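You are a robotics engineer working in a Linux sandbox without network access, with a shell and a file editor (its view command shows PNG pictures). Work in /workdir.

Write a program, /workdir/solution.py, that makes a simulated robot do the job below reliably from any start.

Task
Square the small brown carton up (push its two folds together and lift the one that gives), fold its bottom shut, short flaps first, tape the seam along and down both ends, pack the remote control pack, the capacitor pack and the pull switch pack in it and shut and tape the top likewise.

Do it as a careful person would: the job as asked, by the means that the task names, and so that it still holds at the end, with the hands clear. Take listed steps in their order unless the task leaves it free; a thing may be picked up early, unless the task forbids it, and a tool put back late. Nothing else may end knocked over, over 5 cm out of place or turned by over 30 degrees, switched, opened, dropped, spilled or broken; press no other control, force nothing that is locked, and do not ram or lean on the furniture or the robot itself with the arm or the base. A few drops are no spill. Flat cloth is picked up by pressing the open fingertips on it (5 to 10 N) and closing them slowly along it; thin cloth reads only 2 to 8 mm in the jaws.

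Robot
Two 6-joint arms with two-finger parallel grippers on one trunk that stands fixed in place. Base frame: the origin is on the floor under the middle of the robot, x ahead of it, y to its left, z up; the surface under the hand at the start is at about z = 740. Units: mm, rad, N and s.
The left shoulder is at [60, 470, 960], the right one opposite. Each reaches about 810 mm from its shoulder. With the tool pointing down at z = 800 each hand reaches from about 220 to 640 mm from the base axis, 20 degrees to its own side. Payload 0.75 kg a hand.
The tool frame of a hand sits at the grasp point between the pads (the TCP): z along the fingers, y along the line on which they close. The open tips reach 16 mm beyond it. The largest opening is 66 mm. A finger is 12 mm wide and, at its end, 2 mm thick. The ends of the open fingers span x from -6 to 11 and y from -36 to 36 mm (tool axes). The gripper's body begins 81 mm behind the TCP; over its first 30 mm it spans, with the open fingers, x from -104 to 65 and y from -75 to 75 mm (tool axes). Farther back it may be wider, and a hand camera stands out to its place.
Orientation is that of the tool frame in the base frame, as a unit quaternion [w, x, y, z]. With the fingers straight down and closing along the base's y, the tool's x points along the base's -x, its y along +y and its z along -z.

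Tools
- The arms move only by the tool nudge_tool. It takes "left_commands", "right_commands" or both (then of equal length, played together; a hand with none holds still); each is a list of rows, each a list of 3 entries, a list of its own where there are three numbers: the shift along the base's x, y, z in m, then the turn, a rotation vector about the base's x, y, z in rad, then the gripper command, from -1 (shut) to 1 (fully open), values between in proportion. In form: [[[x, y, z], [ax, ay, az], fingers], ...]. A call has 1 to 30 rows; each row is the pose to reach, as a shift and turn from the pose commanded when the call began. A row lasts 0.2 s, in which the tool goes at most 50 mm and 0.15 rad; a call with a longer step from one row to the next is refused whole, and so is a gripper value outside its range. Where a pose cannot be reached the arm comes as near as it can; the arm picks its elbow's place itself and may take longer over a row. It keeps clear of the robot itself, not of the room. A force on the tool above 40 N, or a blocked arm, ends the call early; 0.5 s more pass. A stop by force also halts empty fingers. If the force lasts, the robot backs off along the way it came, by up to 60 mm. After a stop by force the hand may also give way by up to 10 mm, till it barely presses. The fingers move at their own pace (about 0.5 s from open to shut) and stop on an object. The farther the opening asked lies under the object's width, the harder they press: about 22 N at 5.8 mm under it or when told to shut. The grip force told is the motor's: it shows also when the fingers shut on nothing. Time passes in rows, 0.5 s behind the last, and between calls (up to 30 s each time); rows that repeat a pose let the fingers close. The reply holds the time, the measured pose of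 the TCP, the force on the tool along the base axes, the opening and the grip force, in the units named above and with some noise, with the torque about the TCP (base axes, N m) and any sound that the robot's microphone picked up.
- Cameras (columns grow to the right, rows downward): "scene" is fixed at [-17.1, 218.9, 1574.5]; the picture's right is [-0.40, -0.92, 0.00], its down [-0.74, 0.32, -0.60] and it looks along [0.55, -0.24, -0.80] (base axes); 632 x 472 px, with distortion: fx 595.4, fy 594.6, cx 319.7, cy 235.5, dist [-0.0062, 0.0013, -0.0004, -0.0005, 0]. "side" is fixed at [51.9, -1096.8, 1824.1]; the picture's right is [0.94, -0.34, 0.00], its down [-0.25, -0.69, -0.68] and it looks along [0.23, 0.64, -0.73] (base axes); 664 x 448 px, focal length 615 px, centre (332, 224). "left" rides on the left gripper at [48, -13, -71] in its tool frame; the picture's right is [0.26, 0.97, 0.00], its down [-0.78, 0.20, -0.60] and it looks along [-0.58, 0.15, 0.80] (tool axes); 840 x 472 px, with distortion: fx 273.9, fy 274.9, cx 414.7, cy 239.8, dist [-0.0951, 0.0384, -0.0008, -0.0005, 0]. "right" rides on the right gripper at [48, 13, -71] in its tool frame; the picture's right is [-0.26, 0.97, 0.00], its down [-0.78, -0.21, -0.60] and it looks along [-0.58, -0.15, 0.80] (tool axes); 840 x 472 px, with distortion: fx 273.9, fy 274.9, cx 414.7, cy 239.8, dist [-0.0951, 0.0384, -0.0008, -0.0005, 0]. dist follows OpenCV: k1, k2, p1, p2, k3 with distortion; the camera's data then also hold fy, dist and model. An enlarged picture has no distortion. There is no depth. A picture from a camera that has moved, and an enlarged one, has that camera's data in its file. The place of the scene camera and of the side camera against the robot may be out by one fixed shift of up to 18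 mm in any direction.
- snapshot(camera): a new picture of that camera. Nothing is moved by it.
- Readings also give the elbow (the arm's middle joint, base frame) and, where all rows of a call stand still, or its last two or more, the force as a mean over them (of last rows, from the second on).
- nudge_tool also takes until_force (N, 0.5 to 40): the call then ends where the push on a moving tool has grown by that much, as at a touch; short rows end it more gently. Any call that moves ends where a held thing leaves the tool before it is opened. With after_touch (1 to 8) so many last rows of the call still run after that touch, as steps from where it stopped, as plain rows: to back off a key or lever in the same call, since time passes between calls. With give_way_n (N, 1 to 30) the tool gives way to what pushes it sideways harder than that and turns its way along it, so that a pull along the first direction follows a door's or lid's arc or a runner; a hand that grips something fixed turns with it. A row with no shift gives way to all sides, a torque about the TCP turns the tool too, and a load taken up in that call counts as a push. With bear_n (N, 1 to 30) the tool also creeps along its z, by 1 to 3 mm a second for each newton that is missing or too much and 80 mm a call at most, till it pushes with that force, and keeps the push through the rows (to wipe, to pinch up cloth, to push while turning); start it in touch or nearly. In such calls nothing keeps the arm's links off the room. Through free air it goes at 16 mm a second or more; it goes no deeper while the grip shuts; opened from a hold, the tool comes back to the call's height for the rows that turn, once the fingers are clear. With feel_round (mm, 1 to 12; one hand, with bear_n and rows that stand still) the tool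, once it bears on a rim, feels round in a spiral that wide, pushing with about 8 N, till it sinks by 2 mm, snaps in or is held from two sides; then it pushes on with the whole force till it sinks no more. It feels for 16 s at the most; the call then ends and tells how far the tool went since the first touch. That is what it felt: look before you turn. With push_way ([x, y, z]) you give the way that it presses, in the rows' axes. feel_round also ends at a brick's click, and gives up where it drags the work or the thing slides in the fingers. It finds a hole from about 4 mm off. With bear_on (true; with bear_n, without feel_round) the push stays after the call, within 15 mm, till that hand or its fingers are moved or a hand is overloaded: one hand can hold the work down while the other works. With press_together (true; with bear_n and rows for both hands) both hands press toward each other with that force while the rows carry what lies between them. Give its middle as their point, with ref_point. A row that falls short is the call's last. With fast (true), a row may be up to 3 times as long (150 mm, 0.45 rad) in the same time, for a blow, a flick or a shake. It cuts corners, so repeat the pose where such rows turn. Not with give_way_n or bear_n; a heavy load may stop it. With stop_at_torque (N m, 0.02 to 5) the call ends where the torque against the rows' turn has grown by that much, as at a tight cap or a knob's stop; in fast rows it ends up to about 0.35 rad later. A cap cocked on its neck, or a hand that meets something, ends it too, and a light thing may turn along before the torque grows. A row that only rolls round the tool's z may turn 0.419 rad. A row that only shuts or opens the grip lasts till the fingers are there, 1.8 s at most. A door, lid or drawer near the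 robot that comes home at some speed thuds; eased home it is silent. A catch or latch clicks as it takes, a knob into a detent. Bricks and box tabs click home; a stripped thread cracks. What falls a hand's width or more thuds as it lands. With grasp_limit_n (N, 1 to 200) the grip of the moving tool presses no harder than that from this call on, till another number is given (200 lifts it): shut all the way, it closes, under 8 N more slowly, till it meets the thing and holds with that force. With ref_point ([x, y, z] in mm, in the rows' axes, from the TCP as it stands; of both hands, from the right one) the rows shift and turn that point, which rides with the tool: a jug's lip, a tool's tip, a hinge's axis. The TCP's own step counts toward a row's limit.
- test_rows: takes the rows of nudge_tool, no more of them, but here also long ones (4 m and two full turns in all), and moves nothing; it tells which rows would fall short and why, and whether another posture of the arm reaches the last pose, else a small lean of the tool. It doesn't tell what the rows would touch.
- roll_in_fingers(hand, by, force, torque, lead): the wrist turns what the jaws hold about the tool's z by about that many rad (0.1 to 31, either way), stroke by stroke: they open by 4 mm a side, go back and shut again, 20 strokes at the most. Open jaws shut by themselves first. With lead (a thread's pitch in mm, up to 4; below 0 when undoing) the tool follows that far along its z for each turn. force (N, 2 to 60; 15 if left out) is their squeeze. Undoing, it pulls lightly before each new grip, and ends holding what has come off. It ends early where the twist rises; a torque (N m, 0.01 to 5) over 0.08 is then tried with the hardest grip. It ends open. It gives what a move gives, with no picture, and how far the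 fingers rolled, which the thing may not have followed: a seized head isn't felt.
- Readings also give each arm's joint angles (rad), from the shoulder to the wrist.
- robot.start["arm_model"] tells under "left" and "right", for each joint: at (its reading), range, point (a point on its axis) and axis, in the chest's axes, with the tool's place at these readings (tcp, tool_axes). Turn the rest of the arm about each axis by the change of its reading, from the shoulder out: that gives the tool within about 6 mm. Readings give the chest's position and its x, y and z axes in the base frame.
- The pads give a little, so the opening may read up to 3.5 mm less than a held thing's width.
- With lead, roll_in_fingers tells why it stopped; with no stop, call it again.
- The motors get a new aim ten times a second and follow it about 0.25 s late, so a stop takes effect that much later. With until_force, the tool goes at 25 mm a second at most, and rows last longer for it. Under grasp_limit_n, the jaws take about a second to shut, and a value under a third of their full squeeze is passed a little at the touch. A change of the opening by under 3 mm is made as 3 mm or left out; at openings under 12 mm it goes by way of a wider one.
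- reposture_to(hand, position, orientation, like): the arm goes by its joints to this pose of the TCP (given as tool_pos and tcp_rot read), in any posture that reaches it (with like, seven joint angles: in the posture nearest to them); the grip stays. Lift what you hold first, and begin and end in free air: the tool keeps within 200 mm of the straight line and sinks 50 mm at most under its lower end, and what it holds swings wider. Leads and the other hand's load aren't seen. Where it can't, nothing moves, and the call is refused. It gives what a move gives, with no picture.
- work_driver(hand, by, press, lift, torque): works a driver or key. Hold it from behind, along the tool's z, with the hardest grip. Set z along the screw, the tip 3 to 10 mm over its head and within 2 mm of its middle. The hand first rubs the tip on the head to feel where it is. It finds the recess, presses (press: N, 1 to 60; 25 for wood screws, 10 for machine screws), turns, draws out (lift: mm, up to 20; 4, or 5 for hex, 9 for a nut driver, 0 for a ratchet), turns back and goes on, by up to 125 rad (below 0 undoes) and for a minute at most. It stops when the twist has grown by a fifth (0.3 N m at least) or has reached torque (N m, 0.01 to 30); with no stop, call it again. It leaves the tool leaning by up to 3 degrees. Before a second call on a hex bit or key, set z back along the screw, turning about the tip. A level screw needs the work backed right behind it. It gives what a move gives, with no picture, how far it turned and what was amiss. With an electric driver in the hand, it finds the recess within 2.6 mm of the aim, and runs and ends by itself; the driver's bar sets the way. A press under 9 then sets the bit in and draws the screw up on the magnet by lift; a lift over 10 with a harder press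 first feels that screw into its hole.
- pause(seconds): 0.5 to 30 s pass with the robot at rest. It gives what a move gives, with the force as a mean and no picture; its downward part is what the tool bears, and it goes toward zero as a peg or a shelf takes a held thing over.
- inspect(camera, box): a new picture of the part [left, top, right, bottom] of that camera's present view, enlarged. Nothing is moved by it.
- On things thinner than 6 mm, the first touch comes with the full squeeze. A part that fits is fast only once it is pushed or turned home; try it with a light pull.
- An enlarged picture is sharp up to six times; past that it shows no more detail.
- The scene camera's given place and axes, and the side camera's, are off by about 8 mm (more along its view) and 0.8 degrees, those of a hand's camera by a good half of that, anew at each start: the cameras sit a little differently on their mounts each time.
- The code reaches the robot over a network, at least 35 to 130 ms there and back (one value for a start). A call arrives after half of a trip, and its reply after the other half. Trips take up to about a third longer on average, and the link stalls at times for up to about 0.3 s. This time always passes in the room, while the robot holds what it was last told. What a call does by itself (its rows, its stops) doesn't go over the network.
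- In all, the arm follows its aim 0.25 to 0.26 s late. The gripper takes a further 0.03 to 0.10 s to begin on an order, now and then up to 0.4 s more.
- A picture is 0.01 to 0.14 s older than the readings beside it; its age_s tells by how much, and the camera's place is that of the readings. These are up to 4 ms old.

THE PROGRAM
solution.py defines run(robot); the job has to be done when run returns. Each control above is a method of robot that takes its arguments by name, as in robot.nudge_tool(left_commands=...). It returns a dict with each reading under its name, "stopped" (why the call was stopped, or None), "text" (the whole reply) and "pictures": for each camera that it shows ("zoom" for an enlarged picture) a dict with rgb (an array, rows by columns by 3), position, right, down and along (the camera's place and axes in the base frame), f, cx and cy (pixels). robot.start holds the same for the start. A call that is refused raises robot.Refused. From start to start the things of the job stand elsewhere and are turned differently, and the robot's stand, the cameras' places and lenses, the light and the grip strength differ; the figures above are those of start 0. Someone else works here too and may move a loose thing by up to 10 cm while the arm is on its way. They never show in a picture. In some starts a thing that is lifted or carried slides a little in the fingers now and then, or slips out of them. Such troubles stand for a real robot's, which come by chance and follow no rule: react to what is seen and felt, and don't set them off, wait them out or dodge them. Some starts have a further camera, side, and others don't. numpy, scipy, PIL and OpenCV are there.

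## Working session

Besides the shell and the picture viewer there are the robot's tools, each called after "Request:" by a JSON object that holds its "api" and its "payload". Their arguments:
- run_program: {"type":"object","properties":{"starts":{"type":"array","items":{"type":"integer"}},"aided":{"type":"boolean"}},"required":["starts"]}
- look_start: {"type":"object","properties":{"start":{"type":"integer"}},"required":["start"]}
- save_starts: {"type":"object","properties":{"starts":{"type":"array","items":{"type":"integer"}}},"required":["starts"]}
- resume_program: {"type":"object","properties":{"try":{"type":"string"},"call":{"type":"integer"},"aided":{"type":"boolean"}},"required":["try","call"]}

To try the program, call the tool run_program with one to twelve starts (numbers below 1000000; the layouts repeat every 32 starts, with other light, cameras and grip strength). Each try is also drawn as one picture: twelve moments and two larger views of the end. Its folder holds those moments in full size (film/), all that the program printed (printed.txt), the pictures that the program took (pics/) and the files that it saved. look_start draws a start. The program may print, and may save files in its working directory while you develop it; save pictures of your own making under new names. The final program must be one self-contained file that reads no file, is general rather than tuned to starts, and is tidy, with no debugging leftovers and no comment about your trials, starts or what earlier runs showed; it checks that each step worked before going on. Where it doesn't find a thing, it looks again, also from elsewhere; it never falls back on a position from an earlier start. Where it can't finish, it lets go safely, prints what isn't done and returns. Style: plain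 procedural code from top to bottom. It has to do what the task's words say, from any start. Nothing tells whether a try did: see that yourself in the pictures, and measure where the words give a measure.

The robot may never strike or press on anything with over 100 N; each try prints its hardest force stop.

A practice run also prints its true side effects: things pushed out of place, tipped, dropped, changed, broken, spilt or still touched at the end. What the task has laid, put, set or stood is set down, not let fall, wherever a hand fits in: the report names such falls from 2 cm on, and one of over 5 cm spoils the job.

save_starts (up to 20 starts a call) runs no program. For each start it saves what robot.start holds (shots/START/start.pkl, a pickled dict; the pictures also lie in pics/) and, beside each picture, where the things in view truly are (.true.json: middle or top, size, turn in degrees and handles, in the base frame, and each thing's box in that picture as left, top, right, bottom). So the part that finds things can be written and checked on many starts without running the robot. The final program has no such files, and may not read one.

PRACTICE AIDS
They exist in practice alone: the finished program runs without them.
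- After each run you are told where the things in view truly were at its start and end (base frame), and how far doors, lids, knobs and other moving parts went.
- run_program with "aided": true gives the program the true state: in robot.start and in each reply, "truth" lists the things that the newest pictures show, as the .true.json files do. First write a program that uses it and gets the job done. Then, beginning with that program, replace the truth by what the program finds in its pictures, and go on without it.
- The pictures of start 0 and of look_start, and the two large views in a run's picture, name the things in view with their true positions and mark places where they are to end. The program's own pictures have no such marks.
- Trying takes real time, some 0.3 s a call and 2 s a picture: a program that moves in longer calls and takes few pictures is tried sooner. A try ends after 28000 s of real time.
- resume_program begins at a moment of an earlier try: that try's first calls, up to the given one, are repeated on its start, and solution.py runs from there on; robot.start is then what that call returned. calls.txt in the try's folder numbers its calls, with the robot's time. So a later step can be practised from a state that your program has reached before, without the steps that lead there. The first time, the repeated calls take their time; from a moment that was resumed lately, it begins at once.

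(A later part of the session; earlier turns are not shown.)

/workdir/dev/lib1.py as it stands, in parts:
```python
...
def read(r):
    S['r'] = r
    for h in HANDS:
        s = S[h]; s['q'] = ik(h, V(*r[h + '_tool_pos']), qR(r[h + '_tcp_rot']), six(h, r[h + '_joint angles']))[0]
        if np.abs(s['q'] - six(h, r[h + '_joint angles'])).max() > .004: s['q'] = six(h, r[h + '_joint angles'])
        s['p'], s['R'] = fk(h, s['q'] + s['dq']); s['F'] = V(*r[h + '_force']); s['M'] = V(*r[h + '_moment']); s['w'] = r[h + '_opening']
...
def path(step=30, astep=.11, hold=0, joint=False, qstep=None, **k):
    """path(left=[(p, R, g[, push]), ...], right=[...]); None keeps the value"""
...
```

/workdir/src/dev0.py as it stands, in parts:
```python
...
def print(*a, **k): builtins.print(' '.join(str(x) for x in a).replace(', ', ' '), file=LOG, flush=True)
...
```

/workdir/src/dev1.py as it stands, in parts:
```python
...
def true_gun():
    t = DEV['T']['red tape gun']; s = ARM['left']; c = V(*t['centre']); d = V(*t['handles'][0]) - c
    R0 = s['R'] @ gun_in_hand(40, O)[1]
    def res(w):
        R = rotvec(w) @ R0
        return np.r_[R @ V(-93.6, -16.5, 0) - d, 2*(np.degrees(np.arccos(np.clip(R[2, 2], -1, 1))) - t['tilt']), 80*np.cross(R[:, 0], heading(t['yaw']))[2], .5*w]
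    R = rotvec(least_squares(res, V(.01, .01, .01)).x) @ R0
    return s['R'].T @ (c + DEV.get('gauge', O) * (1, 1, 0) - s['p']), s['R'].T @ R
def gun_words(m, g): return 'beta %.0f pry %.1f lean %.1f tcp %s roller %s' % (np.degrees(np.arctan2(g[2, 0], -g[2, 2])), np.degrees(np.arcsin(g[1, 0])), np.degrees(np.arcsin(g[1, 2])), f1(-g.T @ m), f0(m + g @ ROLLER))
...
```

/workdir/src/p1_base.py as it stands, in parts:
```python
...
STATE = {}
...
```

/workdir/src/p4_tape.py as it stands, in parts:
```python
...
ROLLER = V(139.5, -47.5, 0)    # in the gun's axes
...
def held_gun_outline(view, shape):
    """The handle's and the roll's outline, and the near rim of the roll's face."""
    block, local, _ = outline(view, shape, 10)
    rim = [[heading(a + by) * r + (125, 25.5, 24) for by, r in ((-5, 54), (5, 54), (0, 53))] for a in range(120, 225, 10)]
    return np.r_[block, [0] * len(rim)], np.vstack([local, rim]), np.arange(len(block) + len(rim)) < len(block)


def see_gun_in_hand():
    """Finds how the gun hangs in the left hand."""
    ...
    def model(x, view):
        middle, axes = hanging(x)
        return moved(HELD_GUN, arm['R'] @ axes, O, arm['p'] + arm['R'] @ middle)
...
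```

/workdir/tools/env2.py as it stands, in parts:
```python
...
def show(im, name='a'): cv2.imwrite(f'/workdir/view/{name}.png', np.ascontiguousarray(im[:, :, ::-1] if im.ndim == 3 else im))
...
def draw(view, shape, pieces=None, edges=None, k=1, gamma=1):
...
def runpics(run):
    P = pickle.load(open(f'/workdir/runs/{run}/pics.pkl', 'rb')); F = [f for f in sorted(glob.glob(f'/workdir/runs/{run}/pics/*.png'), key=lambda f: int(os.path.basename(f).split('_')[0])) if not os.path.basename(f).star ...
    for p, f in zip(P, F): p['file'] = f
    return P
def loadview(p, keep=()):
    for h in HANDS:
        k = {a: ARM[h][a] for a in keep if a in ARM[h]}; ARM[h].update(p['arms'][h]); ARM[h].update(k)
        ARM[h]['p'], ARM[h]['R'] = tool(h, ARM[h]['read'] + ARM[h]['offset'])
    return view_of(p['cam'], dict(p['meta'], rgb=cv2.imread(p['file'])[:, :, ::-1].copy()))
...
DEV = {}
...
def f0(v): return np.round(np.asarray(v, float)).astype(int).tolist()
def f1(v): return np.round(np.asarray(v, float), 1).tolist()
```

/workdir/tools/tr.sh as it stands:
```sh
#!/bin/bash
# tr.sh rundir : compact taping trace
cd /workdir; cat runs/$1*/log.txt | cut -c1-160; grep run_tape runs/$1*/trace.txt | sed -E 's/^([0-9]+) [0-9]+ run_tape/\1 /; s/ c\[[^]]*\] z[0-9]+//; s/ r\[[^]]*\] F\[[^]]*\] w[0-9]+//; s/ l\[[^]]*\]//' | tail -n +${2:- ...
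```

```bash
cd /workdir; tools/tr.sh 078; ls runs/078_start23/pics/*.png | tail -12 | tr '\n' ' '
```

```text
09 run_tape call 155 t 316 0
    gun 49 [-55 -17 -9] off [0 3 8]
pics 159 [-147 -1 65]
pics 167 [-77 -2 68]
pics 174 [108 0 65]
over at 116 [123 1 56]
pics 180 [116 0 51]
10 put_gun_back call 187 t 374
    carton [317 -1 38 89 86 90 85 90] m0.63
    seam 11
    end + ###########...
    end - ############..
True
END call 203 t 407 real 133
156 +22 F[-1 11 -9] w22 rol[-144 -10 66] b51
160 +27 F[1 -8 0] w22 rol[-141 -5 3] b50
161 +28 F[0 -12 -2] w22 rol[-143 -5 0] b50
162 +31 F[-3 -16 -2] w23 rol[-130 -7 1] b50 rip
163 +32 F[-5 8 -8] w23 rol[-128 -7 52] b50 rip
164 +38 F[0 6 -6] w22 rol[-102 -9 86] b50 rip
165 +39 F[1 -9 8] w22 rol[-73 -8 66] b50 rip
168 +41 rol[-73 -9 66] b50
169 +42 F[-6 4 1] w22 rol[64 -6 68] b49 rip rip rip rip
170 +42 F[-4 2 1] w22 rol[84 -7 67] b48 rip
171 +43 rol[85 -7 67] b48
172 +45 F[-8 2 -1] w22 rol[106 -7 68] b49 rip
175 +50 F[-8 2 -3] w22 rol[109 -8 68] b48
176 +50 F[-8 2 -5] w22 rol[126 -3 52] b48
177 +54 F[-8 4 -5] w22 rol[125 -6 43] b48
178 +56 F[-5 5 -3] w23 rol[126 -6 29] b48 rip
181 +58 F[5 4 -1] w23 rol[124 -6 9] b48 rip
182 +59 F[3 4 -2] w23 rol[126 -5 -16] b47
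183 +60 F[13 -1 -5] w23 rol[125 -5 -10] b48
184 +63 F[14 -2 -5] w23 rol[125 -5 -4] b48 snap
185 +64 F[-8 3 -8] w23 rol[185 -11 73] b50
186 +65 rol[186 -11 73] b50
187 +66 F[-8 3 -9] w23 rol[218 29 131] b50
runs/078_start23/pics/192_right.png runs/078_start23/pics/193_left.png runs/078_start23/pics/201_right.png runs/078_start23/pics/202_left.png runs/078_start23/pics/209_right.png runs/078_start23/pics/210_left.png runs/078_start23/pics/215_right.png runs/078_start23/pics/216_left.png runs/078_start23/pics/235_left.png runs/078_start23/pics/237_right.png runs/078_start23/pics/239_left.png runs/078_start23/pics/241_right.png 
```

```bash
cd /workdir; python3 -c "
from PIL import Image
n=['192_right','201_right','209_right','193_left','210_left','215_right']
W=Image.new('RGB',(1680,1416))
for i,x in enumerate(n): W.paste(Image.open('runs/078_start23/pics/%s.png'%x),((i%2)*840,(i//2)*472))
W.save('view/a.png')"
```

```text
(no output)
```

View /workdir/view/a.png

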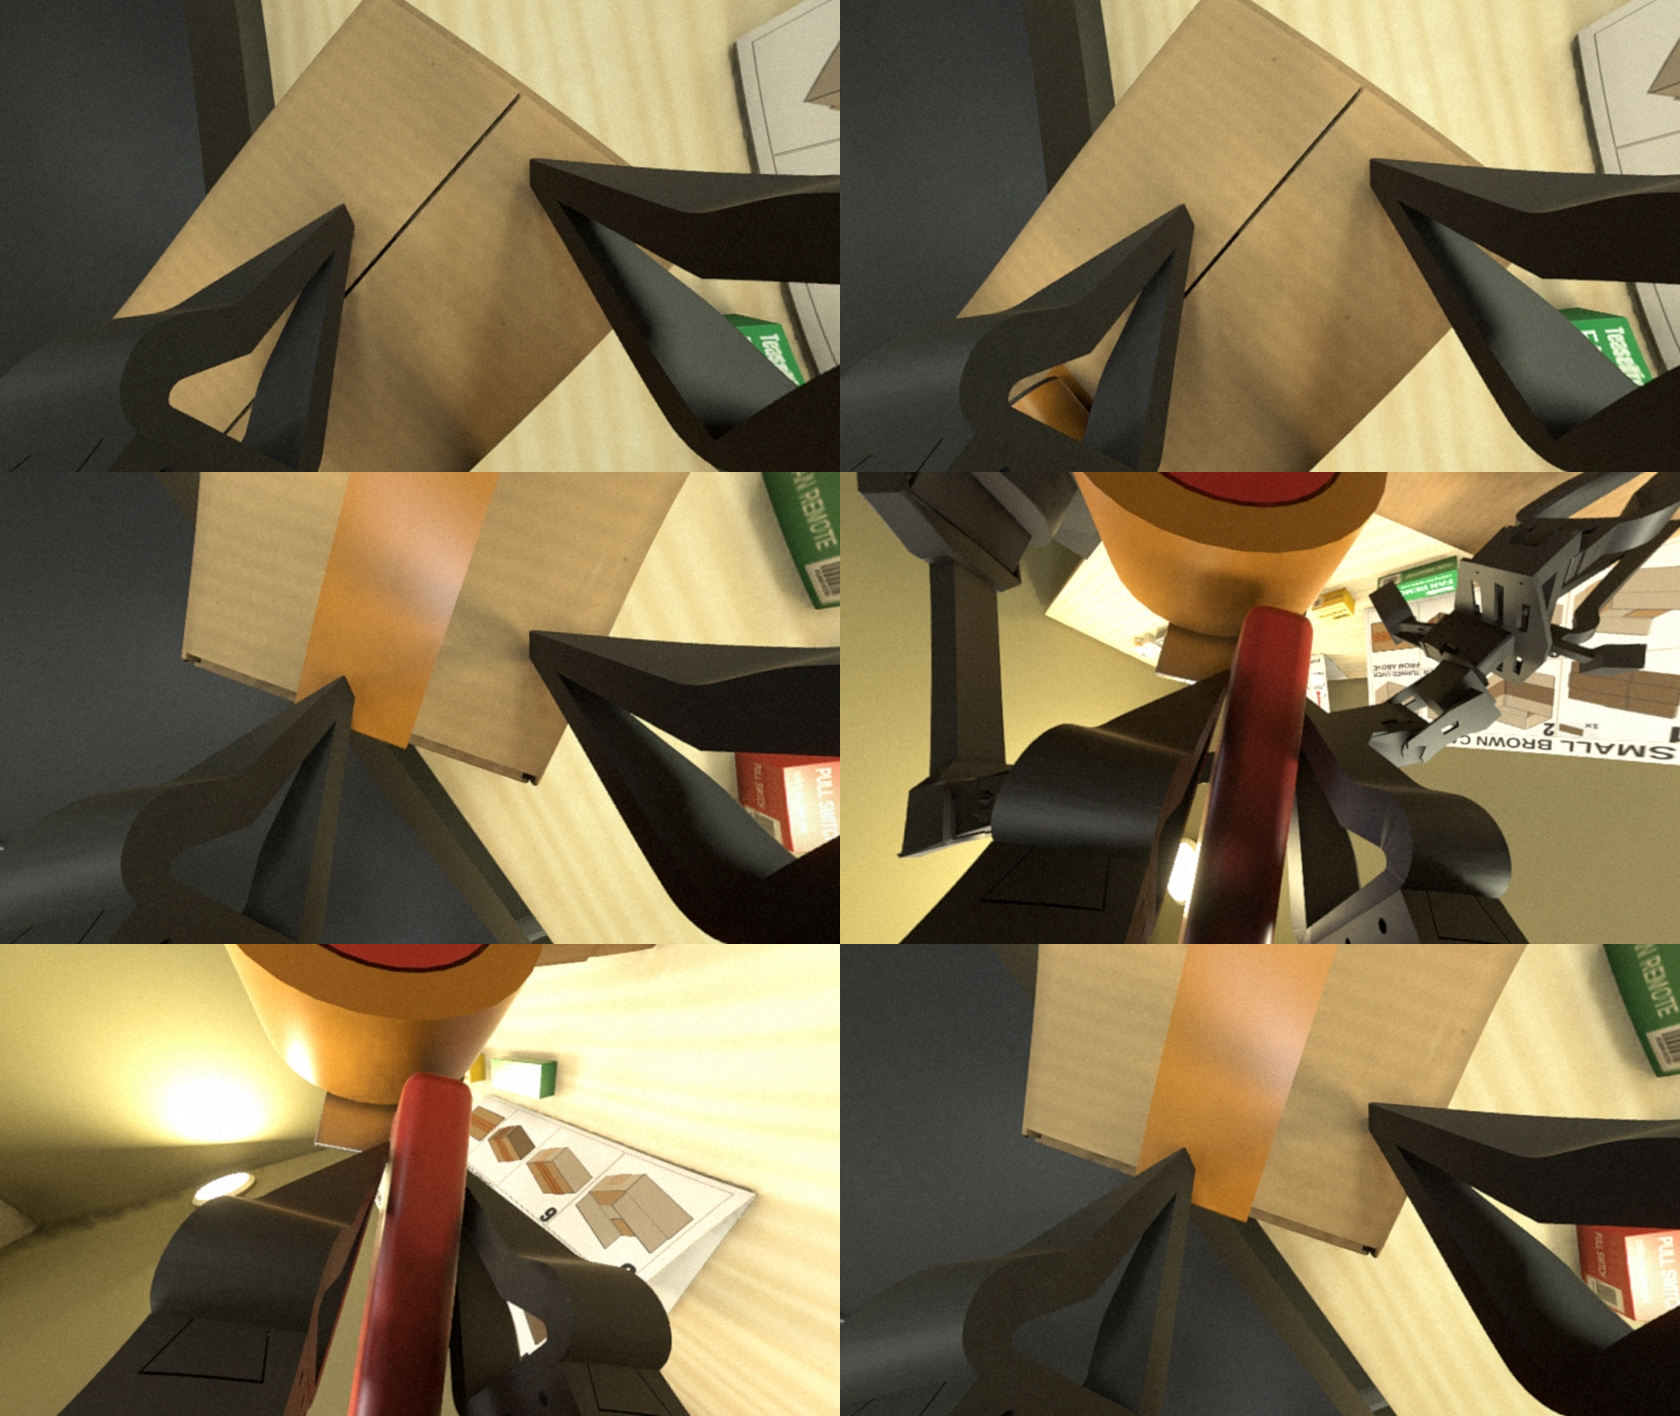

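```bash
cd /workdir; cat tools/env2.py | cut -c1-220; sed -n 1,25p tools/evalp.py | cut -c1-220; ls tools
```

```text
import os, sys, pickle, glob, json
os.chdir('/workdir')
for _f in sorted(glob.glob('/workdir/src/p[0-9]_*.py')): exec(compile(open(_f).read(), _f, 'exec'))
np.set_printoptions(precision=2, suppress=True, linewidth=200)
def short(n): return n.replace('small brown carton', 'c').replace(' flap', '')
def shot(s):
    d = pickle.load(open(f'/workdir/shots/{s}/start.pkl', 'rb')); T = {}
    for f in glob.glob(f'/workdir/shots/{s}/pics/*.true.json'):
        for t in json.load(open(f))['things']: T[short(t['name'])] = t
    return d, T
def show(im, name='a'): cv2.imwrite(f'/workdir/view/{name}.png', np.ascontiguousarray(im[:, :, ::-1] if im.ndim == 3 else im))
def tile(ims, cols, w):
    ims = [cv2.resize(i if i.ndim == 3 else np.dstack([i]*3), (w, int(w*ims[0].shape[0]/ims[0].shape[1])), interpolation=cv2.INTER_AREA) for i in ims]
    ims += [ims[0]*0]*(-len(ims) % cols)
    return np.vstack([np.hstack(ims[i:i+cols]) for i in range(0, len(ims), cols)])
class Fake:
    def __init__(s, d): s.start = d
def setarms(d):
    STATE.clear(); STATE.update(heard='')
    for arm in ARM.values():
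        arm.clear(); arm.update(offset=np.zeros(6), holds=[], grip=1.0, push_at=O, load=0.0, load_at=O)
    take_readings(d)
    for h in HANDS: set_aim(h, ARM[h]['read'])
def draw(view, shape, pieces=None, edges=None, k=1, gamma=1):
    im = (255*(view['rgb']/255.)**gamma).astype(np.uint8); im[view['hidden']] = im[view['hidden']]//2 + np.uint8([0,0,70])
    im = cv2.resize(im, None, fx=k, fy=k, interpolation=cv2.INTER_CUBIC)
    if shape is not None:
        if pieces is None: pieces = outline(view, shape)
        a, b, n = piece_pixels(view, shape, pieces); q = lambda p: tuple(int(v) for v in np.clip((p*k+(k-1)/2)*16, -1e5, 1e5))
        for s, e, o in zip(a, b, pieces[2]): cv2.line(im, q(s), q(s*.3+e*.7), (0,0,255) if o else (0,200,0), 1, cv2.LINE_AA, 4)
        if edges:
            for p in edges['pixel']: cv2.circle(im, q(p), 24, (255,0,255), -1, cv2.LINE_AA, 4)
    return im
def runpics(run):
    P = pickle.load(open(f'/workdir/runs/{run}/pics.pkl', 'rb')); F = [f for f in sorted(glob.glob(f'/workdir/runs/{run}/pics/*.png'), key=lambda f: int(os.path.basename(f).split('_')[0])) if not os.path.basename(f).star
    for p, f in zip(P, F): p['file'] = f
    return P
def loadview(p, keep=()):
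    for h in HANDS:
        k = {a: ARM[h][a] for a in keep if a in ARM[h]}; ARM[h].update(p['arms'][h]); ARM[h].update(k)
        ARM[h]['p'], ARM[h]['R'] = tool(h, ARM[h]['read'] + ARM[h]['offset'])
    return view_of(p['cam'], dict(p['meta'], rgb=cv2.imread(p['file'])[:, :, ::-1].copy()))
def flat_truth(T):
    if 'c left wall' in T and 'c right wall' in T:
        a, b = V(*T['c left wall']['centre']), V(*T['c right wall']['centre'])
        return V(*((a+b)/2)[:2], np.degrees(np.arctan2(*(a-b)[1::-1])))
    y = T['c inside']['yaw']; return V(*(V(*T['c left wall']['centre']) + heading(y)*110)[:2], y+180)
DEV = {}
_d = open('/workdir/src/dev1.py').read(); exec(_d[:_d.index('_survey = survey')])
def looks(run):
    """groups of carton pictures: (views' records, truth, guesses)"""
    out = []
    for p in runpics(run):
        if p['tag'] != 'carton': continue
        if out and p['n'] - out[-1][-1]['n'] <= 3 and p['cam'] != out[-1][-1]['cam'] and len(out[-1]) < 2: out[-1].append(p)
        else: out.append([p])
    return out
def truth_of(g): return true_carton(g[-1]['T'], gauge=g[-1]['gauge'] if g[-1]['gauge'] is not None else O)
def views_of(g):
    STATE.update(g[-1]['state']); return [loadview(p) for p in g]
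def f0(v): return np.round(np.asarray(v, float)).astype(int).tolist()
def f1(v): return np.round(np.asarray(v, float), 1).tolist()
exec(open('/workdir/tools/env2.py').read())
import re
def closelooks(runs):
    for run in runs:
        names={}; log=open(f'runs/{run}/log.txt').read()
        marks=[(int(m[1]),m[2]) for m in re.finditer(r'^\d+ pack call (\d+) t \d+ (.*)$',log,re.M)]
        P=runpics(run)
        for c,name in marks:
            p=next((p for p in P if p['n']>c and p['n']<=c+5),None)
            if p and p['step']=='pack' and p['tag'] is None: yield run,name,p
if __name__=='__main__':
    runs=[os.path.basename(r) for a in sys.argv[1:] for r in sorted(glob.glob(f'runs/{a}*'))]
    _cs=coloured_spot
    def coloured_spot(*a): r=_cs(*a); DEV['st']=r[1]; return r
    _refine=refine
    def refine(*a,**k):
        r=_refine(*a,**k); DEV['met']=r[1]; DEV['x']=r[0]; return r
    last=None
    for run,name,p in closelooks(runs):
        STATE.update(p['state']); v=loadview(p); DEV.update(T=p['T'],gauge=p['gauge']); pl=np.r_[STATE['things'][name][:3],0]
        if (run,name)==last: continue
        last=run,name
        r=fit_thing(name,[v],pl,20,10); t=true_thing(name)
        print(run,p['n'],name[:4],'prior err',f0(wrap(pl-t,180)[:3]),'fit err',f0(wrap(DEV['x']-t[:3],180)),'met %.2f st %.2f'%(DEV['met'],DEV['st']))
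b.sh
body.py
brief.sh
dall.sh
dry.py
dry2.py
env.py
env2.py
evalc.py
evalp.py
evals.py
last.sh
logs.sh
mk.sh
mont.py
res.sh
summ.py
tr.sh
```

```bash
cd /workdir; sed -n 200,484p src/p2_vision.py
```

```text
def search(views, shape, about, colour, span, swing_by, step=8):
    """The shift (x, y) and turn on the table that lay a shape's outline best on its colour's borders."""
    shifts = grid(*[np.arange(-(span // step), span // step + 1) * step] * 2, [0])
    size = norm((shape[0] - about)[:, :2], axis=1).max() + shape[2].max()
    turns = np.linspace(-swing_by, swing_by, 1 + 2 * int(np.ceil(np.radians(swing_by) * size / step / 1.5)))
    scores = np.zeros((len(turns), len(shifts)))
    for view in views:
        blur = step * view['lens'][0] / norm(about - view['position']) / 2.5
        image = feature(view, colour, round(max(1, blur)))
        for row, by in zip(scores, turns):
            turned = moved(shape, rz(by), about, about)
            pieces = outline(view, turned, 30)
            start, end, inside = piece_points(turned, pieces)[pieces[2]].transpose(1, 0, 2)
            middle = (start + end) / 2
            inner, outer = (sample(image, project(view, middle + (inside - middle) * d + shifts[:, None]))
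                            for d in (.8 * step, -.8 * step))
            row += np.nansum(np.tanh((inner - outer) / .12), 1)
    best = np.unravel_index(scores.argmax(), scores.shape)
    return V(*shifts[best[1]][:2], turns[best[0]])


# ---------------------------------------------------------------- the carton
# Its axes: u along the long walls, v across, w along the tube. `square` is the angle at its folds.
# Flaps go round from a long one, at the +w end first; 0 is in line with the wall, 90 is shut.

LONG, WIDE, BOARD = 220.0, 150.0, 3.5
LONG_FLAPS, SHORT_FLAPS = [4, 6], [5, 7]    # in a state's `fit`: x, y, yaw, square and the four flaps


def carton_blocks(square, flaps):
    u, v = X, heading(square)
    middles, axes, halves = [], [], []
    for i, (along, across) in enumerate(((u, v), (-v, u), (-u, -v), (v, -u))):
        length, apart, hinge, flap = (LONG, WIDE, 50.5, 76.8) if i % 2 == 0 else (WIDE, LONG, 47.5, 75)
        out = V(-along[1], along[0], 0)
        wall = across * apart / 2 + out * BOARD / 2
        middles.append(wall)
        axes.append([along, out, Z])
        halves.append((length / 2, BOARD / 2, hinge))
        for end, angle in ((1, flaps[i]), (-1, flaps[i + 4])):
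            way = Z * end * cosd(angle) - out * sind(angle)
            middles.append(wall + Z * end * hinge + way * flap / 2)
            axes.append([along, Z * end * sind(angle) + out * cosd(angle), way])
            halves.append((length / 2 - 2, BOARD / 2, flap / 2))
    return np.array(middles), np.array(axes).transpose(0, 2, 1), np.array(halves)


def carton_at(x, y, yaw, square=90, flaps=(0, 0, 0, 0), standing=False, other_end=0):
    """A state of the carton. yaw is that of its long walls, counted toward the left.

    It lies on a long wall with `flaps` toward the robot, or stands with them on top.
    """
    height = (52.3 if other_end else 126) if standing else BOARD + WIDE / 2 * sind(square)
    middle, along = V(x, y, TABLE + height), heading(yaw)
    axes = rz(yaw + 180) @ turn(X, 0 if standing else 90)
    return dict(fit=V(x, y, yaw, square, *flaps), kind=(standing, other_end), middle=middle, yaw=yaw, along=along,
                across=np.cross(Z, along), square=square, flaps=V(*flaps),
                shape=moved(carton_blocks(square, [*flaps] + [other_end] * 4), axes, O, middle))


def carton_like(carton, fit):
    return carton_at(*fit[:4], fit[4:], *carton['kind'])


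def support(views, carton, reach, hinge=None):
    """By how many pieces the carton's outline is more met than missed; those that show on a hinge are left out."""
    total = 0
    for view in views:
        pieces = outline(view, carton['shape'])
        _, strength, pixels, _ = edge_profiles(view, carton['shape'], pieces, BROWN, reach, .5)
        if hinge is not None:
            strength = strength[norm(pixels[:, None] - project(view, hinge), axis=2).min(1) > 7]
        total += np.nansum(np.tanh(strength.max(1).clip(0) / .2) - .55)
    return total


def best_flap(views, carton, flap, angles, likely):
    """The carton with one flap at the angle that the views bear out best; in doubt, the likely one."""
    middle, axes, half = (part[3 * flap - 11] for part in carton['shape'])
    hinge = middle + grid(np.linspace(-half[0], half[0], 60), [0], [-half[2]]) @ axes.T
    return max((altered(carton, flap, angle) for angle in angles),
               key=lambda other: support(views, other, 2.5, hinge) - min(abs(other['fit'][flap] - likely) / 10, 3))


def altered(carton, where, value):
    fit = carton['fit'].copy()
    fit[where] = value
    return carton_like(carton, fit)


def fit_carton(views, guesses):
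    """The state of the carton, sought round guesses at it, and the share of its outline that the views bear out."""
    def refined(carton, reaches):
        fit, met, _ = refine(views, lambda x, view: carton_like(carton, x)['shape'], carton['fit'],
                             V(8, 8, 4, 4, 5, 5, 5, 5), BROWN, reaches, loose=.4)
        return carton_like(carton, fit), met
    options = []
    for guess in guesses:
        may_shear = guess['square'] > 10 and guess['kind'][1] == 0 and guess['flaps'][0] < 70
        for shear, span in ((0, 16), (0, 120), (-12, 120), (12, 120))[:4 if may_shear else 2]:
            carton = altered(guess, 3, guess['square'] + shear)
            place = carton['fit'][:3] + search(views, carton['shape'], carton['middle'], BROWN, span, 8 + span / 8)
            options.append(altered(carton, slice(3), place))
    options = sorted(options, key=lambda carton: -support(views, carton, 5))[:3]
    carton = max((refined(carton, (8, 4))[0] for carton in options), key=lambda carton: support(views, carton, 2))
    guessed = np.array([guess['fit'] for guess in guesses if guess['kind'] == carton['kind']])
    for flap in LONG_FLAPS + SHORT_FLAPS:
        if np.ptp(guessed[:, flap]) > 0 and (flap in LONG_FLAPS or carton['fit'][LONG_FLAPS].min() < 30):
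            angles = np.arange(guessed[:, flap].min() - 10, min(guessed[:, flap].max() + 11, 91), 5)
            carton = best_flap(views, carton, flap, angles, guessed[0, flap])
    return refined(carton, (4, 3))


# ---------------------------------------------------------------- the packs, the tape gun and the table
# The gun's axes: along its handle to the nose, to the side that the roll is on, along the roll's axle.

GUN = 'tape gun'
PACKS = {'remote control pack': V(125, 50, 30), 'capacitor pack': V(75, 52, 38), 'pull switch pack': V(85, 46, 34)}
COLOURS = {'remote control pack': V(-.6, .5, .1), 'capacitor pack': V(.1, .4, -.5), 'pull switch pack': V(.6, -.75, .15),
           GUN: V(.6, -.35, -.25)}
PACK_TONE = .1       # by which a pack's colour stands out at the least
GUN_MIDDLE = 29.0    # over the table, when it lies


def blocks(*parts):
    """A shape from (middle, turn about z, half sizes) of each block."""
    middles, turns, halves = zip(*parts)
    return np.array(middles, float), np.array([rz(by) for by in turns]), np.array(halves, float)


GUN_HANDLE = ((-88, -16.5, 0), 0, (65, 10, 15))
GUN_SHAPE = blocks(GUN_HANDLE, *[((35, 9, 0), by, (53.3, 14.3, 24)) for by in range(0, 180, 30)])
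GUN_BULK = blocks(GUN_HANDLE, ((35, 9, 0), 0, (54, 54, 29)), ((112, -34, 0), 0, (42, 29, 29)))


def size_of(name, place):
    return PACKS[name][[0, 2, 1]] if place[3] else PACKS[name]


def thing_at(name, place, gun=GUN_SHAPE):
    """The shape of a pack or of the gun that lies on the table at (x, y, yaw, whether on its side)."""
    if name == GUN:
        return moved(gun, rz(place[2]), O, V(*place[:2], TABLE + GUN_MIDDLE))
    half = size_of(name, place) / 2
    return blocks((V(*place[:2], TABLE + half[2]), place[2], half))


def coloured_spot(views, name, middle, span):
    """The spot within `span` (x, y) of a point that has most of a pack's colour, and by how much it stands out."""
    axes = [np.arange(-half, half + 1, 4) for half in span]
    points = middle + grid(*axes, [0])
    tones = np.ma.masked_invalid([sample(feature(view, COLOURS[name]), project(view, points)) for view in views])
    tones = np.ma.median(tones - np.median(np.r_[0, tones.compressed()]), 0).filled(0)
    tones = cv2.GaussianBlur(tones.reshape(len(axes[0]), -1), (0, 0), 3.5, borderType=cv2.BORDER_CONSTANT)
    return points[tones.argmax()], tones.max()


def fit_thing(name, views, guess, span, swing_by, sides=(0,)):
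    """Where a thing lies, sought that far round a guess; None if the views do not show it."""
    def fit(side):
        x = V(*guess[:3])
        for step, far, by in ((10 if name == GUN else 6, span, swing_by), (4, 14, 14)):
            x += search(views, thing_at(name, (*x, side)), V(*x[:2], TABLE), COLOURS[name], far, by, step)
        x, met, _ = refine(views, lambda x, view: thing_at(name, (*x, side)), x, V(5, 5, 5), COLOURS[name], (5, 3),
                           lambda view, shape: outline(view, shape, 22 if name == GUN else 14))
        return met - .15 * side, (*x, side)
    if name != GUN:
        spot, strength = coloured_spot(views, name, V(*guess[:2], TABLE + PACKS[name][2]), (span + 70, span + 70))
        if strength < PACK_TONE:
            return None
        guess, span = (*spot[:2], guess[2]), PACKS[name][0] / 2
    met, place = max(fit(side) for side in sides)
    return V(*place) if met > (.5 if name == GUN else .3) else None


def shows_pack(view, carton, name):
    """Whether the pack's colour shows inside the open carton, which stands across before the robot."""
    return coloured_spot([view], name, carton['middle'] - Z * 12, (64, 100))[1] > PACK_TONE


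def taped_points(views, carton, points):
    """At which of these points of the shut carton's middle line a view shows the tape."""
    across = points[:, None] + V(-6, 6, -54, 54)[:, None] * carton['across']
    tones = np.array([sample(feature(view, BROWN), project(view, across)) for view in views])
    return np.any(tones[..., :2].min(2) - np.fmin(tones[..., 2], tones[..., 3]) > .25, 0)


def table_edge(views):
    """The x at which the table begins, before the robot."""
    xs = np.arange(120, 330, 3)
    points = grid(xs, (-150, 0, 150), [TABLE])
    light = np.array([sample(feature(view, LIGHT), project(view, points)).reshape(len(xs), -1) for view in views])
    return xs[1 + np.nansum(np.tanh(light[:, 2:] - light[:, :-2]), 0).argmax(0)].max()


# ---------------------------------------------------------------- calibration
# The cameras sit loosely and the joints read falsely by some degrees. The open fingers show where a
# hand camera sits; the flat carton, seen from several sides, shows the joints' offsets.

OFFSET_SPREAD = np.radians([.8, .4, .5, 2, 1, 2])


def finger_outline(view, shape):
    """The straight outer, inner and end edges of the open fingers, as pieces in tool axes."""
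    outer, inner = np.linspace(3, 35, 6)[:, None], np.linspace(4, 50, 7)[:, None]
    edges = ((V(8, 36.2, 16) + outer * V(.204, .42, -1), -X), (V(-1.6, 33, 16) + inner * V(-.36, .098, -1), Y),
             (np.array([(6.5, 33, 16.2), (0, 33, 16.2)]), Y - Z))
    local = np.array([np.array([a, b, (a + b) / 2 + inward]) * (1, sign, 1)
                      for sign in (-1, 1) for points, inward in edges for a, b in zip(points, points[1:])])
    return np.zeros(len(local), int), local, np.ones(len(local), bool)


def shaken(shape, x, view):
    """A shape as it shows when the camera is off by a shift x[:3] and a turn x[3:6]."""
    return moved(shape, rotvec(np.radians(x[3:6])), view['position'], view['position'] + x[:3])


def fit_mount(h, views):
    """Finds where a hand's camera sits, from the dark fingers before the brightest of its pictures."""
    position, axes = ARM[h]['told_mount']
    rgb = np.max([view['rgb'] for view in views], 0).clip(70)
    view = dict(views[0], rgb=rgb, position=position, axes=axes, hidden=False, features={})
    hand = O[None], np.eye(3)[None], None
    start, end, inside = finger_outline(view, hand)[1].transpose(1, 0, 2)
    shifts, middle = grid(*[np.arange(-15, 15.1, 1.5)] * 3), (start + end) / 2
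    inner, outer = (sample(feature(view, LIGHT, 2), project(view, middle + (inside - middle) * d + shifts[:, None]))
                    for d in (1.5, -1.5))
    prior = np.r_[shifts[np.nansum(np.tanh((outer - inner) / .5), 1).argmax()], O]
    x, met, _ = refine([view], lambda x, view: shaken(hand, x, view), prior, V(5, 5, 5, .2, .2, .2), -LIGHT,
                       (6, 3, 1.5), finger_outline)
    if met < .6:
        raise RuntimeError('the %s camera does not show its fingers' % h)
    middles, turned, _ = shaken(hand, x, view)
    ARM[h]['mount'] = (position - middles[0]) @ turned[0], turned[0].T @ axes


def flat_carton(x):
    return carton_at(*x[:3], 2)['shape']


def sight_flat_carton(view, guess, rough):
    """The flat carton's edges in a view whose camera may be well off (rough) or a little; None if unclear."""
    if rough:
        guess = guess + search([view], flat_carton(guess), V(*guess[:2], TABLE), BROWN, 64, 12)
    shape = flat_carton(guess)
    spread, reaches = (V(15, 15, 10, 2.5, 2.5, 2.5), (12, 8, 4, 2)) if rough else (V(2, 2, 2, .3, .3, .3), (3, 2))
    _, met, edges = refine([view], lambda x, view: shaken(shape, x, view), np.zeros(6), spread, BROWN, reaches)
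    view['features'].clear()
    return edges[0] if met > .5 and len(edges[0]['pixel']) > 18 else None


def fit_offsets(sightings, guess):
    """Sets both arms' joint offsets so that all sightings agree; gives the carton's place."""
    def model(x, view):
        h = view['name']
        position, axes = camera_pose(h, view['read'], x[3:].reshape(2, 6)[HANDS.index(h)], ARM[h]['mount'])
        return moved(flat, view['axes'] @ axes.T @ rz(x[2]), (position - V(*x[:2], 0)) @ rz(x[2]), view['position'])
    flat = flat_carton(O)
    x = prior = np.r_[guess, np.zeros(12)]
    for tolerance in (30, 3):
        x = solve(sightings, model, x, prior, np.r_[50, 50, 10, OFFSET_SPREAD, OFFSET_SPREAD], tolerance)
    for h, offset in zip(HANDS, x[3:].reshape(2, 6)):
        set_aim(h, ARM[h]['aim'] + offset - ARM[h]['offset'], offset=offset)
        ARM[h]['p'], ARM[h]['R'] = tool(h, ARM[h]['read'] + offset)
    return x[:3]


def place_views(views):
    for view in views:
        h = view['name']
        view['position'], view['axes'] = camera_pose(h, view['read'], ARM[h]['offset'], ARM[h]['mount'])


def calibrate_from(views, guess):
    """Calibrates on these views of the flat carton; gives its place, or None if they do not agree."""
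    for h in HANDS:
        fit_mount(h, [view for view in views if view['name'] == h])
    for rough in (True, True, False, False):
        place_views(views)
        sightings = [edges for view in views if (edges := sight_flat_carton(view, guess, rough))]
        if min(sum(edges['view']['name'] == h for edges in sightings) for h in HANDS) < (3 if rough else 5):
            return None
        guess = fit_offsets(sightings, guess)
    place_views(views)
    return guess
```

```bash
cd /workdir; cat > tools/evalg.py <<'E'
exec(open('/workdir/tools/env2.py').read())
def gunpics(pats):
    for a in pats:
        for r in sorted(glob.glob(f'runs/{a}*')):
            run = os.path.basename(r)
            try: P = runpics(run)
            except Exception as e: continue
            for p in P:
                if p['tag'] == 'gun' and 'file' in p and 'left' in p['file']: yield run, p
def load(p):
    STATE.update(p['state']); v = loadview(p); DEV.update(T=p['T'], gauge=p['gauge'] if p['gauge'] is not None else O)
    return v, (true_gun() if 'red tape gun' in p['seen'] else None)
if __name__ == '__main__':
    _refine = refine
    def refine(*a, **k):
        r = _refine(*a, **k); DEV.setdefault('fits', []).append(r); return r
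    E = []; ims = []
    for run, p in gunpics([a for a in sys.argv[1:] if a[0] == '0']):
        v, t = load(p); DEV['fits'] = []; snapshot = lambda h: v
        try: see_gun_in_hand(); ok = True
        except RuntimeError: ok = False
        x, met, ed = max(DEV['fits'], key=lambda f: f[1]); m, g = STATE['gun']
        if t is None: continue
        off = (m + g @ ROLLER - t[0] - t[1] @ ROLLER) @ g
        if ok: E.append(np.r_[off, p['step'] == 'run_tape'])
        if 'v' in sys.argv or not ok or abs(off[2]) > 8: print(run, p['n'], p['step'][:4], 'met %.2f' % met, f1(x), 'off', f0(off), '|', gun_words(*t))
    E = np.array(E)
    for k in (0, 1): print(k, (E[:, 3] == k).sum(), 'mean', E[E[:, 3] == k, :3].mean(0), 'sd', E[E[:, 3] == k, :3].std(0))
E
time python3 tools/evalg.py 071 077
```

```text
071_start0 164 take met 0.65 [47.3, -54.2, -13.4, 0.3, -0.8] off [1, 1, -8] | beta 46 pry -0.4 lean -3.3 tcp [-53.9, -17.0, -15.6] roller [147, 28, 127]
077_start0 502 take met 0.13 [47.8, -56.0, -12.1, 0.9, -1.1] off [28, -14, 132] | beta 45 pry -3.0 lean -9.5 tcp [-56.5, -16.9, -16.1] roller [154, 17, 125]
077_start17 247 run_ met 0.38 [48.4, -52.8, -10.0, 0.4, -0.6] off [2, 0, 0] | beta 47 pry -0.6 lean 0.3 tcp [-49.8, -16.2, -8.8] roller [136, 29, 133]
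077_start17 296 take met 0.37 [48.9, -59.3, -14.8, -0.1, -0.6] off [36, 0, 140] | beta 47 pry 0.1 lean -3.1 tcp [-57.3, -15.7, -13.2] roller [145, 31, 133]
077_start17 347 take met 0.36 [48.9, -59.0, -14.9, 0.0, -0.8] off [31, 0, 135] | beta 46 pry 0.2 lean -9.8 tcp [-57.4, -14.3, -13.4] roller [151, 31, 128]
077_start17 408 take met 0.54 [49.2, -59.7, -12.5, -1.0, -2.1] off [5, 5, -9] | beta 47 pry 0.1 lean -5.1 tcp [-56.2, -14.3, -12.3] roller [144, 32, 133]
077_start23 153 take met 0.56 [48.8, -54.3, -9.1, 0.2, -0.8] off [-3, 2, 9] | beta 51 pry 0.1 lean 2.8 tcp [-57.7, -17.9, -10.2] roller [130, 30, 148]
077_start23 485 take met 0.81 [47.4, -53.8, -11.9, 0.2, -1.0] off [0, 3, -9] | beta 47 pry 0.1 lean -4.7 tcp [-54.4, -15.8, -16.7] roller [147, 31, 128]
077_start25 463 run_ met 0.45 [48.3, -56.8, -11.3, -0.3, -0.7] off [2, 0, 12] | beta 50 pry -1.0 lean 0.9 tcp [-54.7, -15.0, -5.6] roller [129, 29, 146]
077_start6 157 take met 0.62 [49.0, -53.4, -13.1, 0.6, -0.4] off [2, 3, -10] | beta 47 pry 0.7 lean -3.0 tcp [-52.9, -17.9, -15.8] roller [143, 31, 129]
077_start6 290 take met 0.30 [48.2, -43.2, -9.5, -0.7, 0.5] off [45, 0, 137] | beta 40 pry 0.6 lean -2.5 tcp [-48.4, -19.0, 14.6] roller [136, 31, 130]
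0 43 mean [ 1.95  0.88 -2.47] sd [2.04 2.56 4.04]
1 40 mean [ 3.38  3.18 -1.81] sd [1.46 1.76 3.87]
real	0m10.107s
user	0m9.889s
sys	0m0.309s
```

```bash
cd /workdir; cat > /tmp/g1.py <<'E'
__name__='x'
exec(open('/workdir/tools/evalg.py').read())
want={('077_start0',502),('077_start17',247),('077_start25',463),('077_start6',290),('077_start6',157),('077_start17',347)}
ims=[]
for run,p in gunpics(['077']):
    if (run,p['n']) in want:
        v,t=load(p); snapshot=lambda h:v
        fits=[]; _r=refine
        def refine(*a,**k): r=_r(*a,**k); fits.append((r,a[1])); return r
        try: see_gun_in_hand()
        except RuntimeError: pass
        refine=_r
        (x,met,ed),model=max(fits,key=lambda f:f[0][1]); sh=model(x,v)
        im=draw(v,sh,held_gun_outline(v,sh),ed[0],k=1,gamma=.7)[:, 140:700].copy(); cv2.putText(im,'%s %d'%(run,p['n']),(5,460),0,.6,(255,255,255)); ims.append(im)
show(np.vstack([np.hstack(ims[:3]),np.hstack(ims[3:])]))
E
python3 /tmp/g1.py
```

```text
(no output)
```

View /workdir/view/a.png

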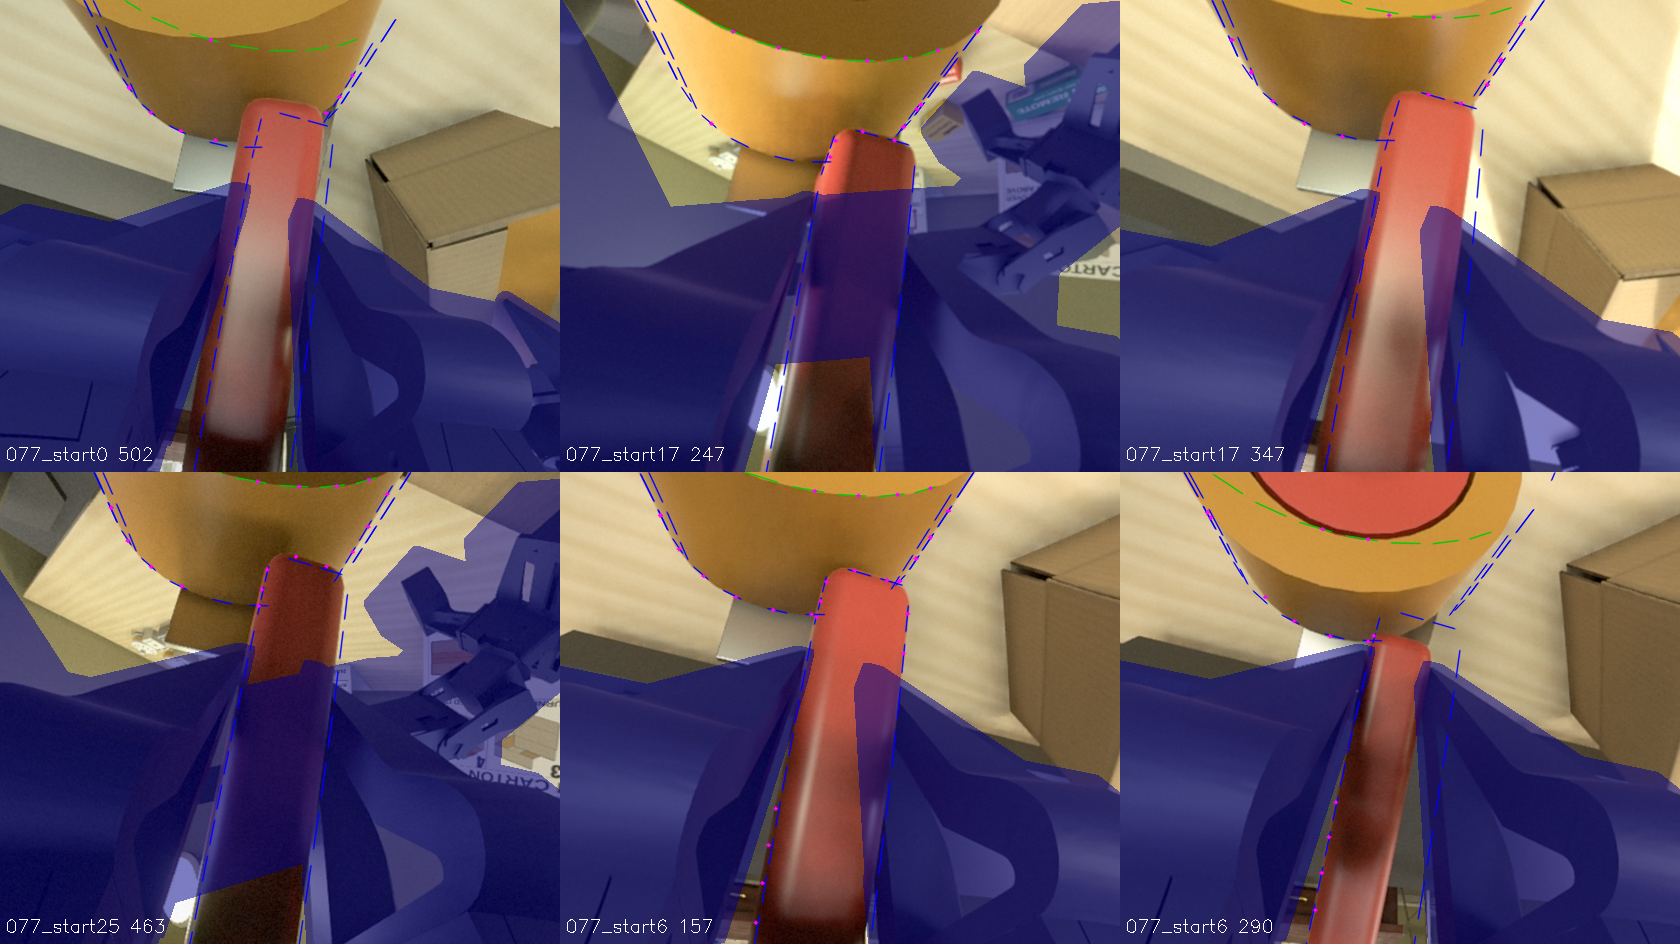

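```bash
cd /workdir; ls runs/077_start19 | grep -v pkl | tr '\n' ' '; awk '$1>=343 && $1<=375' runs/077_start19/trace.txt | sed -E 's/ c\[[^]]*\] z[0-9]+//' | cut -c1-140; echo; awk '($1>=283 && $1<=292) || ($1>=360 && $1<=372)' runs/077_start6/trace.txt | sed -E 's/ c\[[^]]*\] z[0-9]+//' | cut -c1-140;  awk '($1>=330 && $1<=337)' runs/077_start25/trace.txt | sed -E 's/ c\[[^]]*\] z[0-9]+//' | cut -c1-140; grep -l "left the tool" runs/*/log.txt | tr '\n' ' '
```

```text
calls.txt film film.png log.txt pics printed.txt solution.py trace.txt 343 706 take_gun+3 l[391 352 1032] F[-5 1 -2] w66
345 707 take_gun+3 l[401 442 1017] F[6 2 1] w66
347 709 take_gun+4 l[401 442 1017] F[5 2 1] w53
348 713 take_gun+4 l[415 311 913] F[-3 2 1] w53
349 714 take_gun+5 l[414 312 833] F[0 -1 2] w53
351 716 take_gun+11 l[410 313 763] F[1 -1 2] w53
352 719 take_gun+13 l[409 313 761] F[-2 1 2] w22
353 722 take_gun+20 l[410 312 895] F[0 0 -7] w22 rol[318 44 -101] b45
354 723 take_gun+21 l[410 312 896] F[2 0 -7] w22 rol[316 46 -103] b46
355 725 take_gun+22 l[409 312 994] F[0 -1 -8] w22 rol[315 47 -7] b47
357 732 take_gun+24 l[414 300 1089] F[5 -4 -2] w22 rol[257 203 34] b47
358 733 take_gun+24 l[414 299 1093] F[5 -4 -1] w22 rol[248 191 35] b47
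359 735 run_tape+21 l[278 215 1167] F[0 0 0] w0 thud
360 736 run_tape+21 l[278 215 1167] F[-1 0 -3] w0
361 737 run_tape+21 r[388 48 933] F[-2 -1 0] w66
362 738 back_off+6 l[278 215 1168] F[0 1 -4] w0
363 738 back_off+6 r[387 48 933] F[-1 -1 -1] w66
364 740 back_off+20 l[278 215 1168] F[0 -2 0] w20
365 741 back_off+21 l[278 256 1169] F[2 -3 3] w20
366 742 back_off+20 r[388 48 934] F[-1 -2 0] w66
367 745 back_off+21 r[388 9 1059] F[0 2 -3] w66

284 576 take_gun+11 l[314 338 762] F[1 -1 2] w52
285 577 take_gun+12 l[314 338 761] F[1 1 2] w52
286 580 take_gun+13 l[313 337 761] F[1 0 2] w22
287 583 take_gun+20 l[315 336 896] F[0 0 -8] w22 rol[268 139 -99] b39
288 584 take_gun+21 l[315 336 898] F[0 -2 -8] w22 rol[268 139 -98] b39
289 586 take_gun+22 l[314 336 997] F[1 0 -8] w22 rol[265 142 -2] b40
291 587 back_off+6 l[314 336 997] F[2 0 -3] w22 rol[265 142 -1] b40
292 588 back_off+6 r[382 55 933] F[-2 -1 -1] w66 rol[266 140 0] b40
360 734 run_tape+47 l[486 124 1076] F[6 -2 7] w26 r[288 -46 934] F[-9 -9 19] w65 rol[37 8 71] b40
361 735 run_tape+47 l[472 113 1086] F[7 -3 10] w26 r[288 -46 934] F[-8 -8 19] w65 rol[32 10 71] b38 rip
362 738 run_tape+48 l[531 172 1129] F[-9 3 -9] w23 rol[193 11 69] b42 snap
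363 739 run_tape+49 r[289 -45 962] F[0 0 -4] w66 rol[193 12 69] b42
364 740 run_tape+50 l[533 224 1188] F[-9 1 -9] w23 r[290 -95 1021] F[4 6 0] w66 rol[224 36 127] b47
365 744 put_gun_back+7 l[413 299 1121] F[5 -3 -1] w23 rol[251 206 61] b47
366 746 put_gun_back+8 l[413 306 1091] F[1 0 1] w0 thud
367 747 put_gun_back+8 l[414 307 1091] F[-1 1 -3] w0
368 748 put_gun_back+8 r[289 -96 1021] F[0 0 0] w66
369 748 back_off+6 l[413 306 1092] F[1 -1 -1] w0
370 749 back_off+6 r[289 -96 1021] F[0 0 -1] w66
371 750 back_off+20 l[414 306 1092] F[1 -2 0] w20
372 752 back_off+21 l[412 347 1093] F[4 -3 3] w20
330 656 pack+17 r[574 -250 812] F[-7 -2 1] w66
331 657 pack+18 r[575 -252 812] F[-6 -2 2] w66
332 658 pack+19 r[574 -235 769] F[-8 -2 1] w66
333 660 pack+21 r[575 -235 769] F[-5 -2 2] w51
334 663 pack+27 r[573 -235 825] F[0 0 0] w34
335 664 pack+27 l[327 264 1045] F[-1 0 0] w66
336 664 pack+27 r[572 -236 825] F[-3 -1 -1] w10
337 665 back_off+6 l[327 264 1045] F[-1 0 -1] w66
runs/069_start11/log.txt runs/077_start19/log.txt runs/077_start25/log.txt runs/077_start6/log.txt 
```

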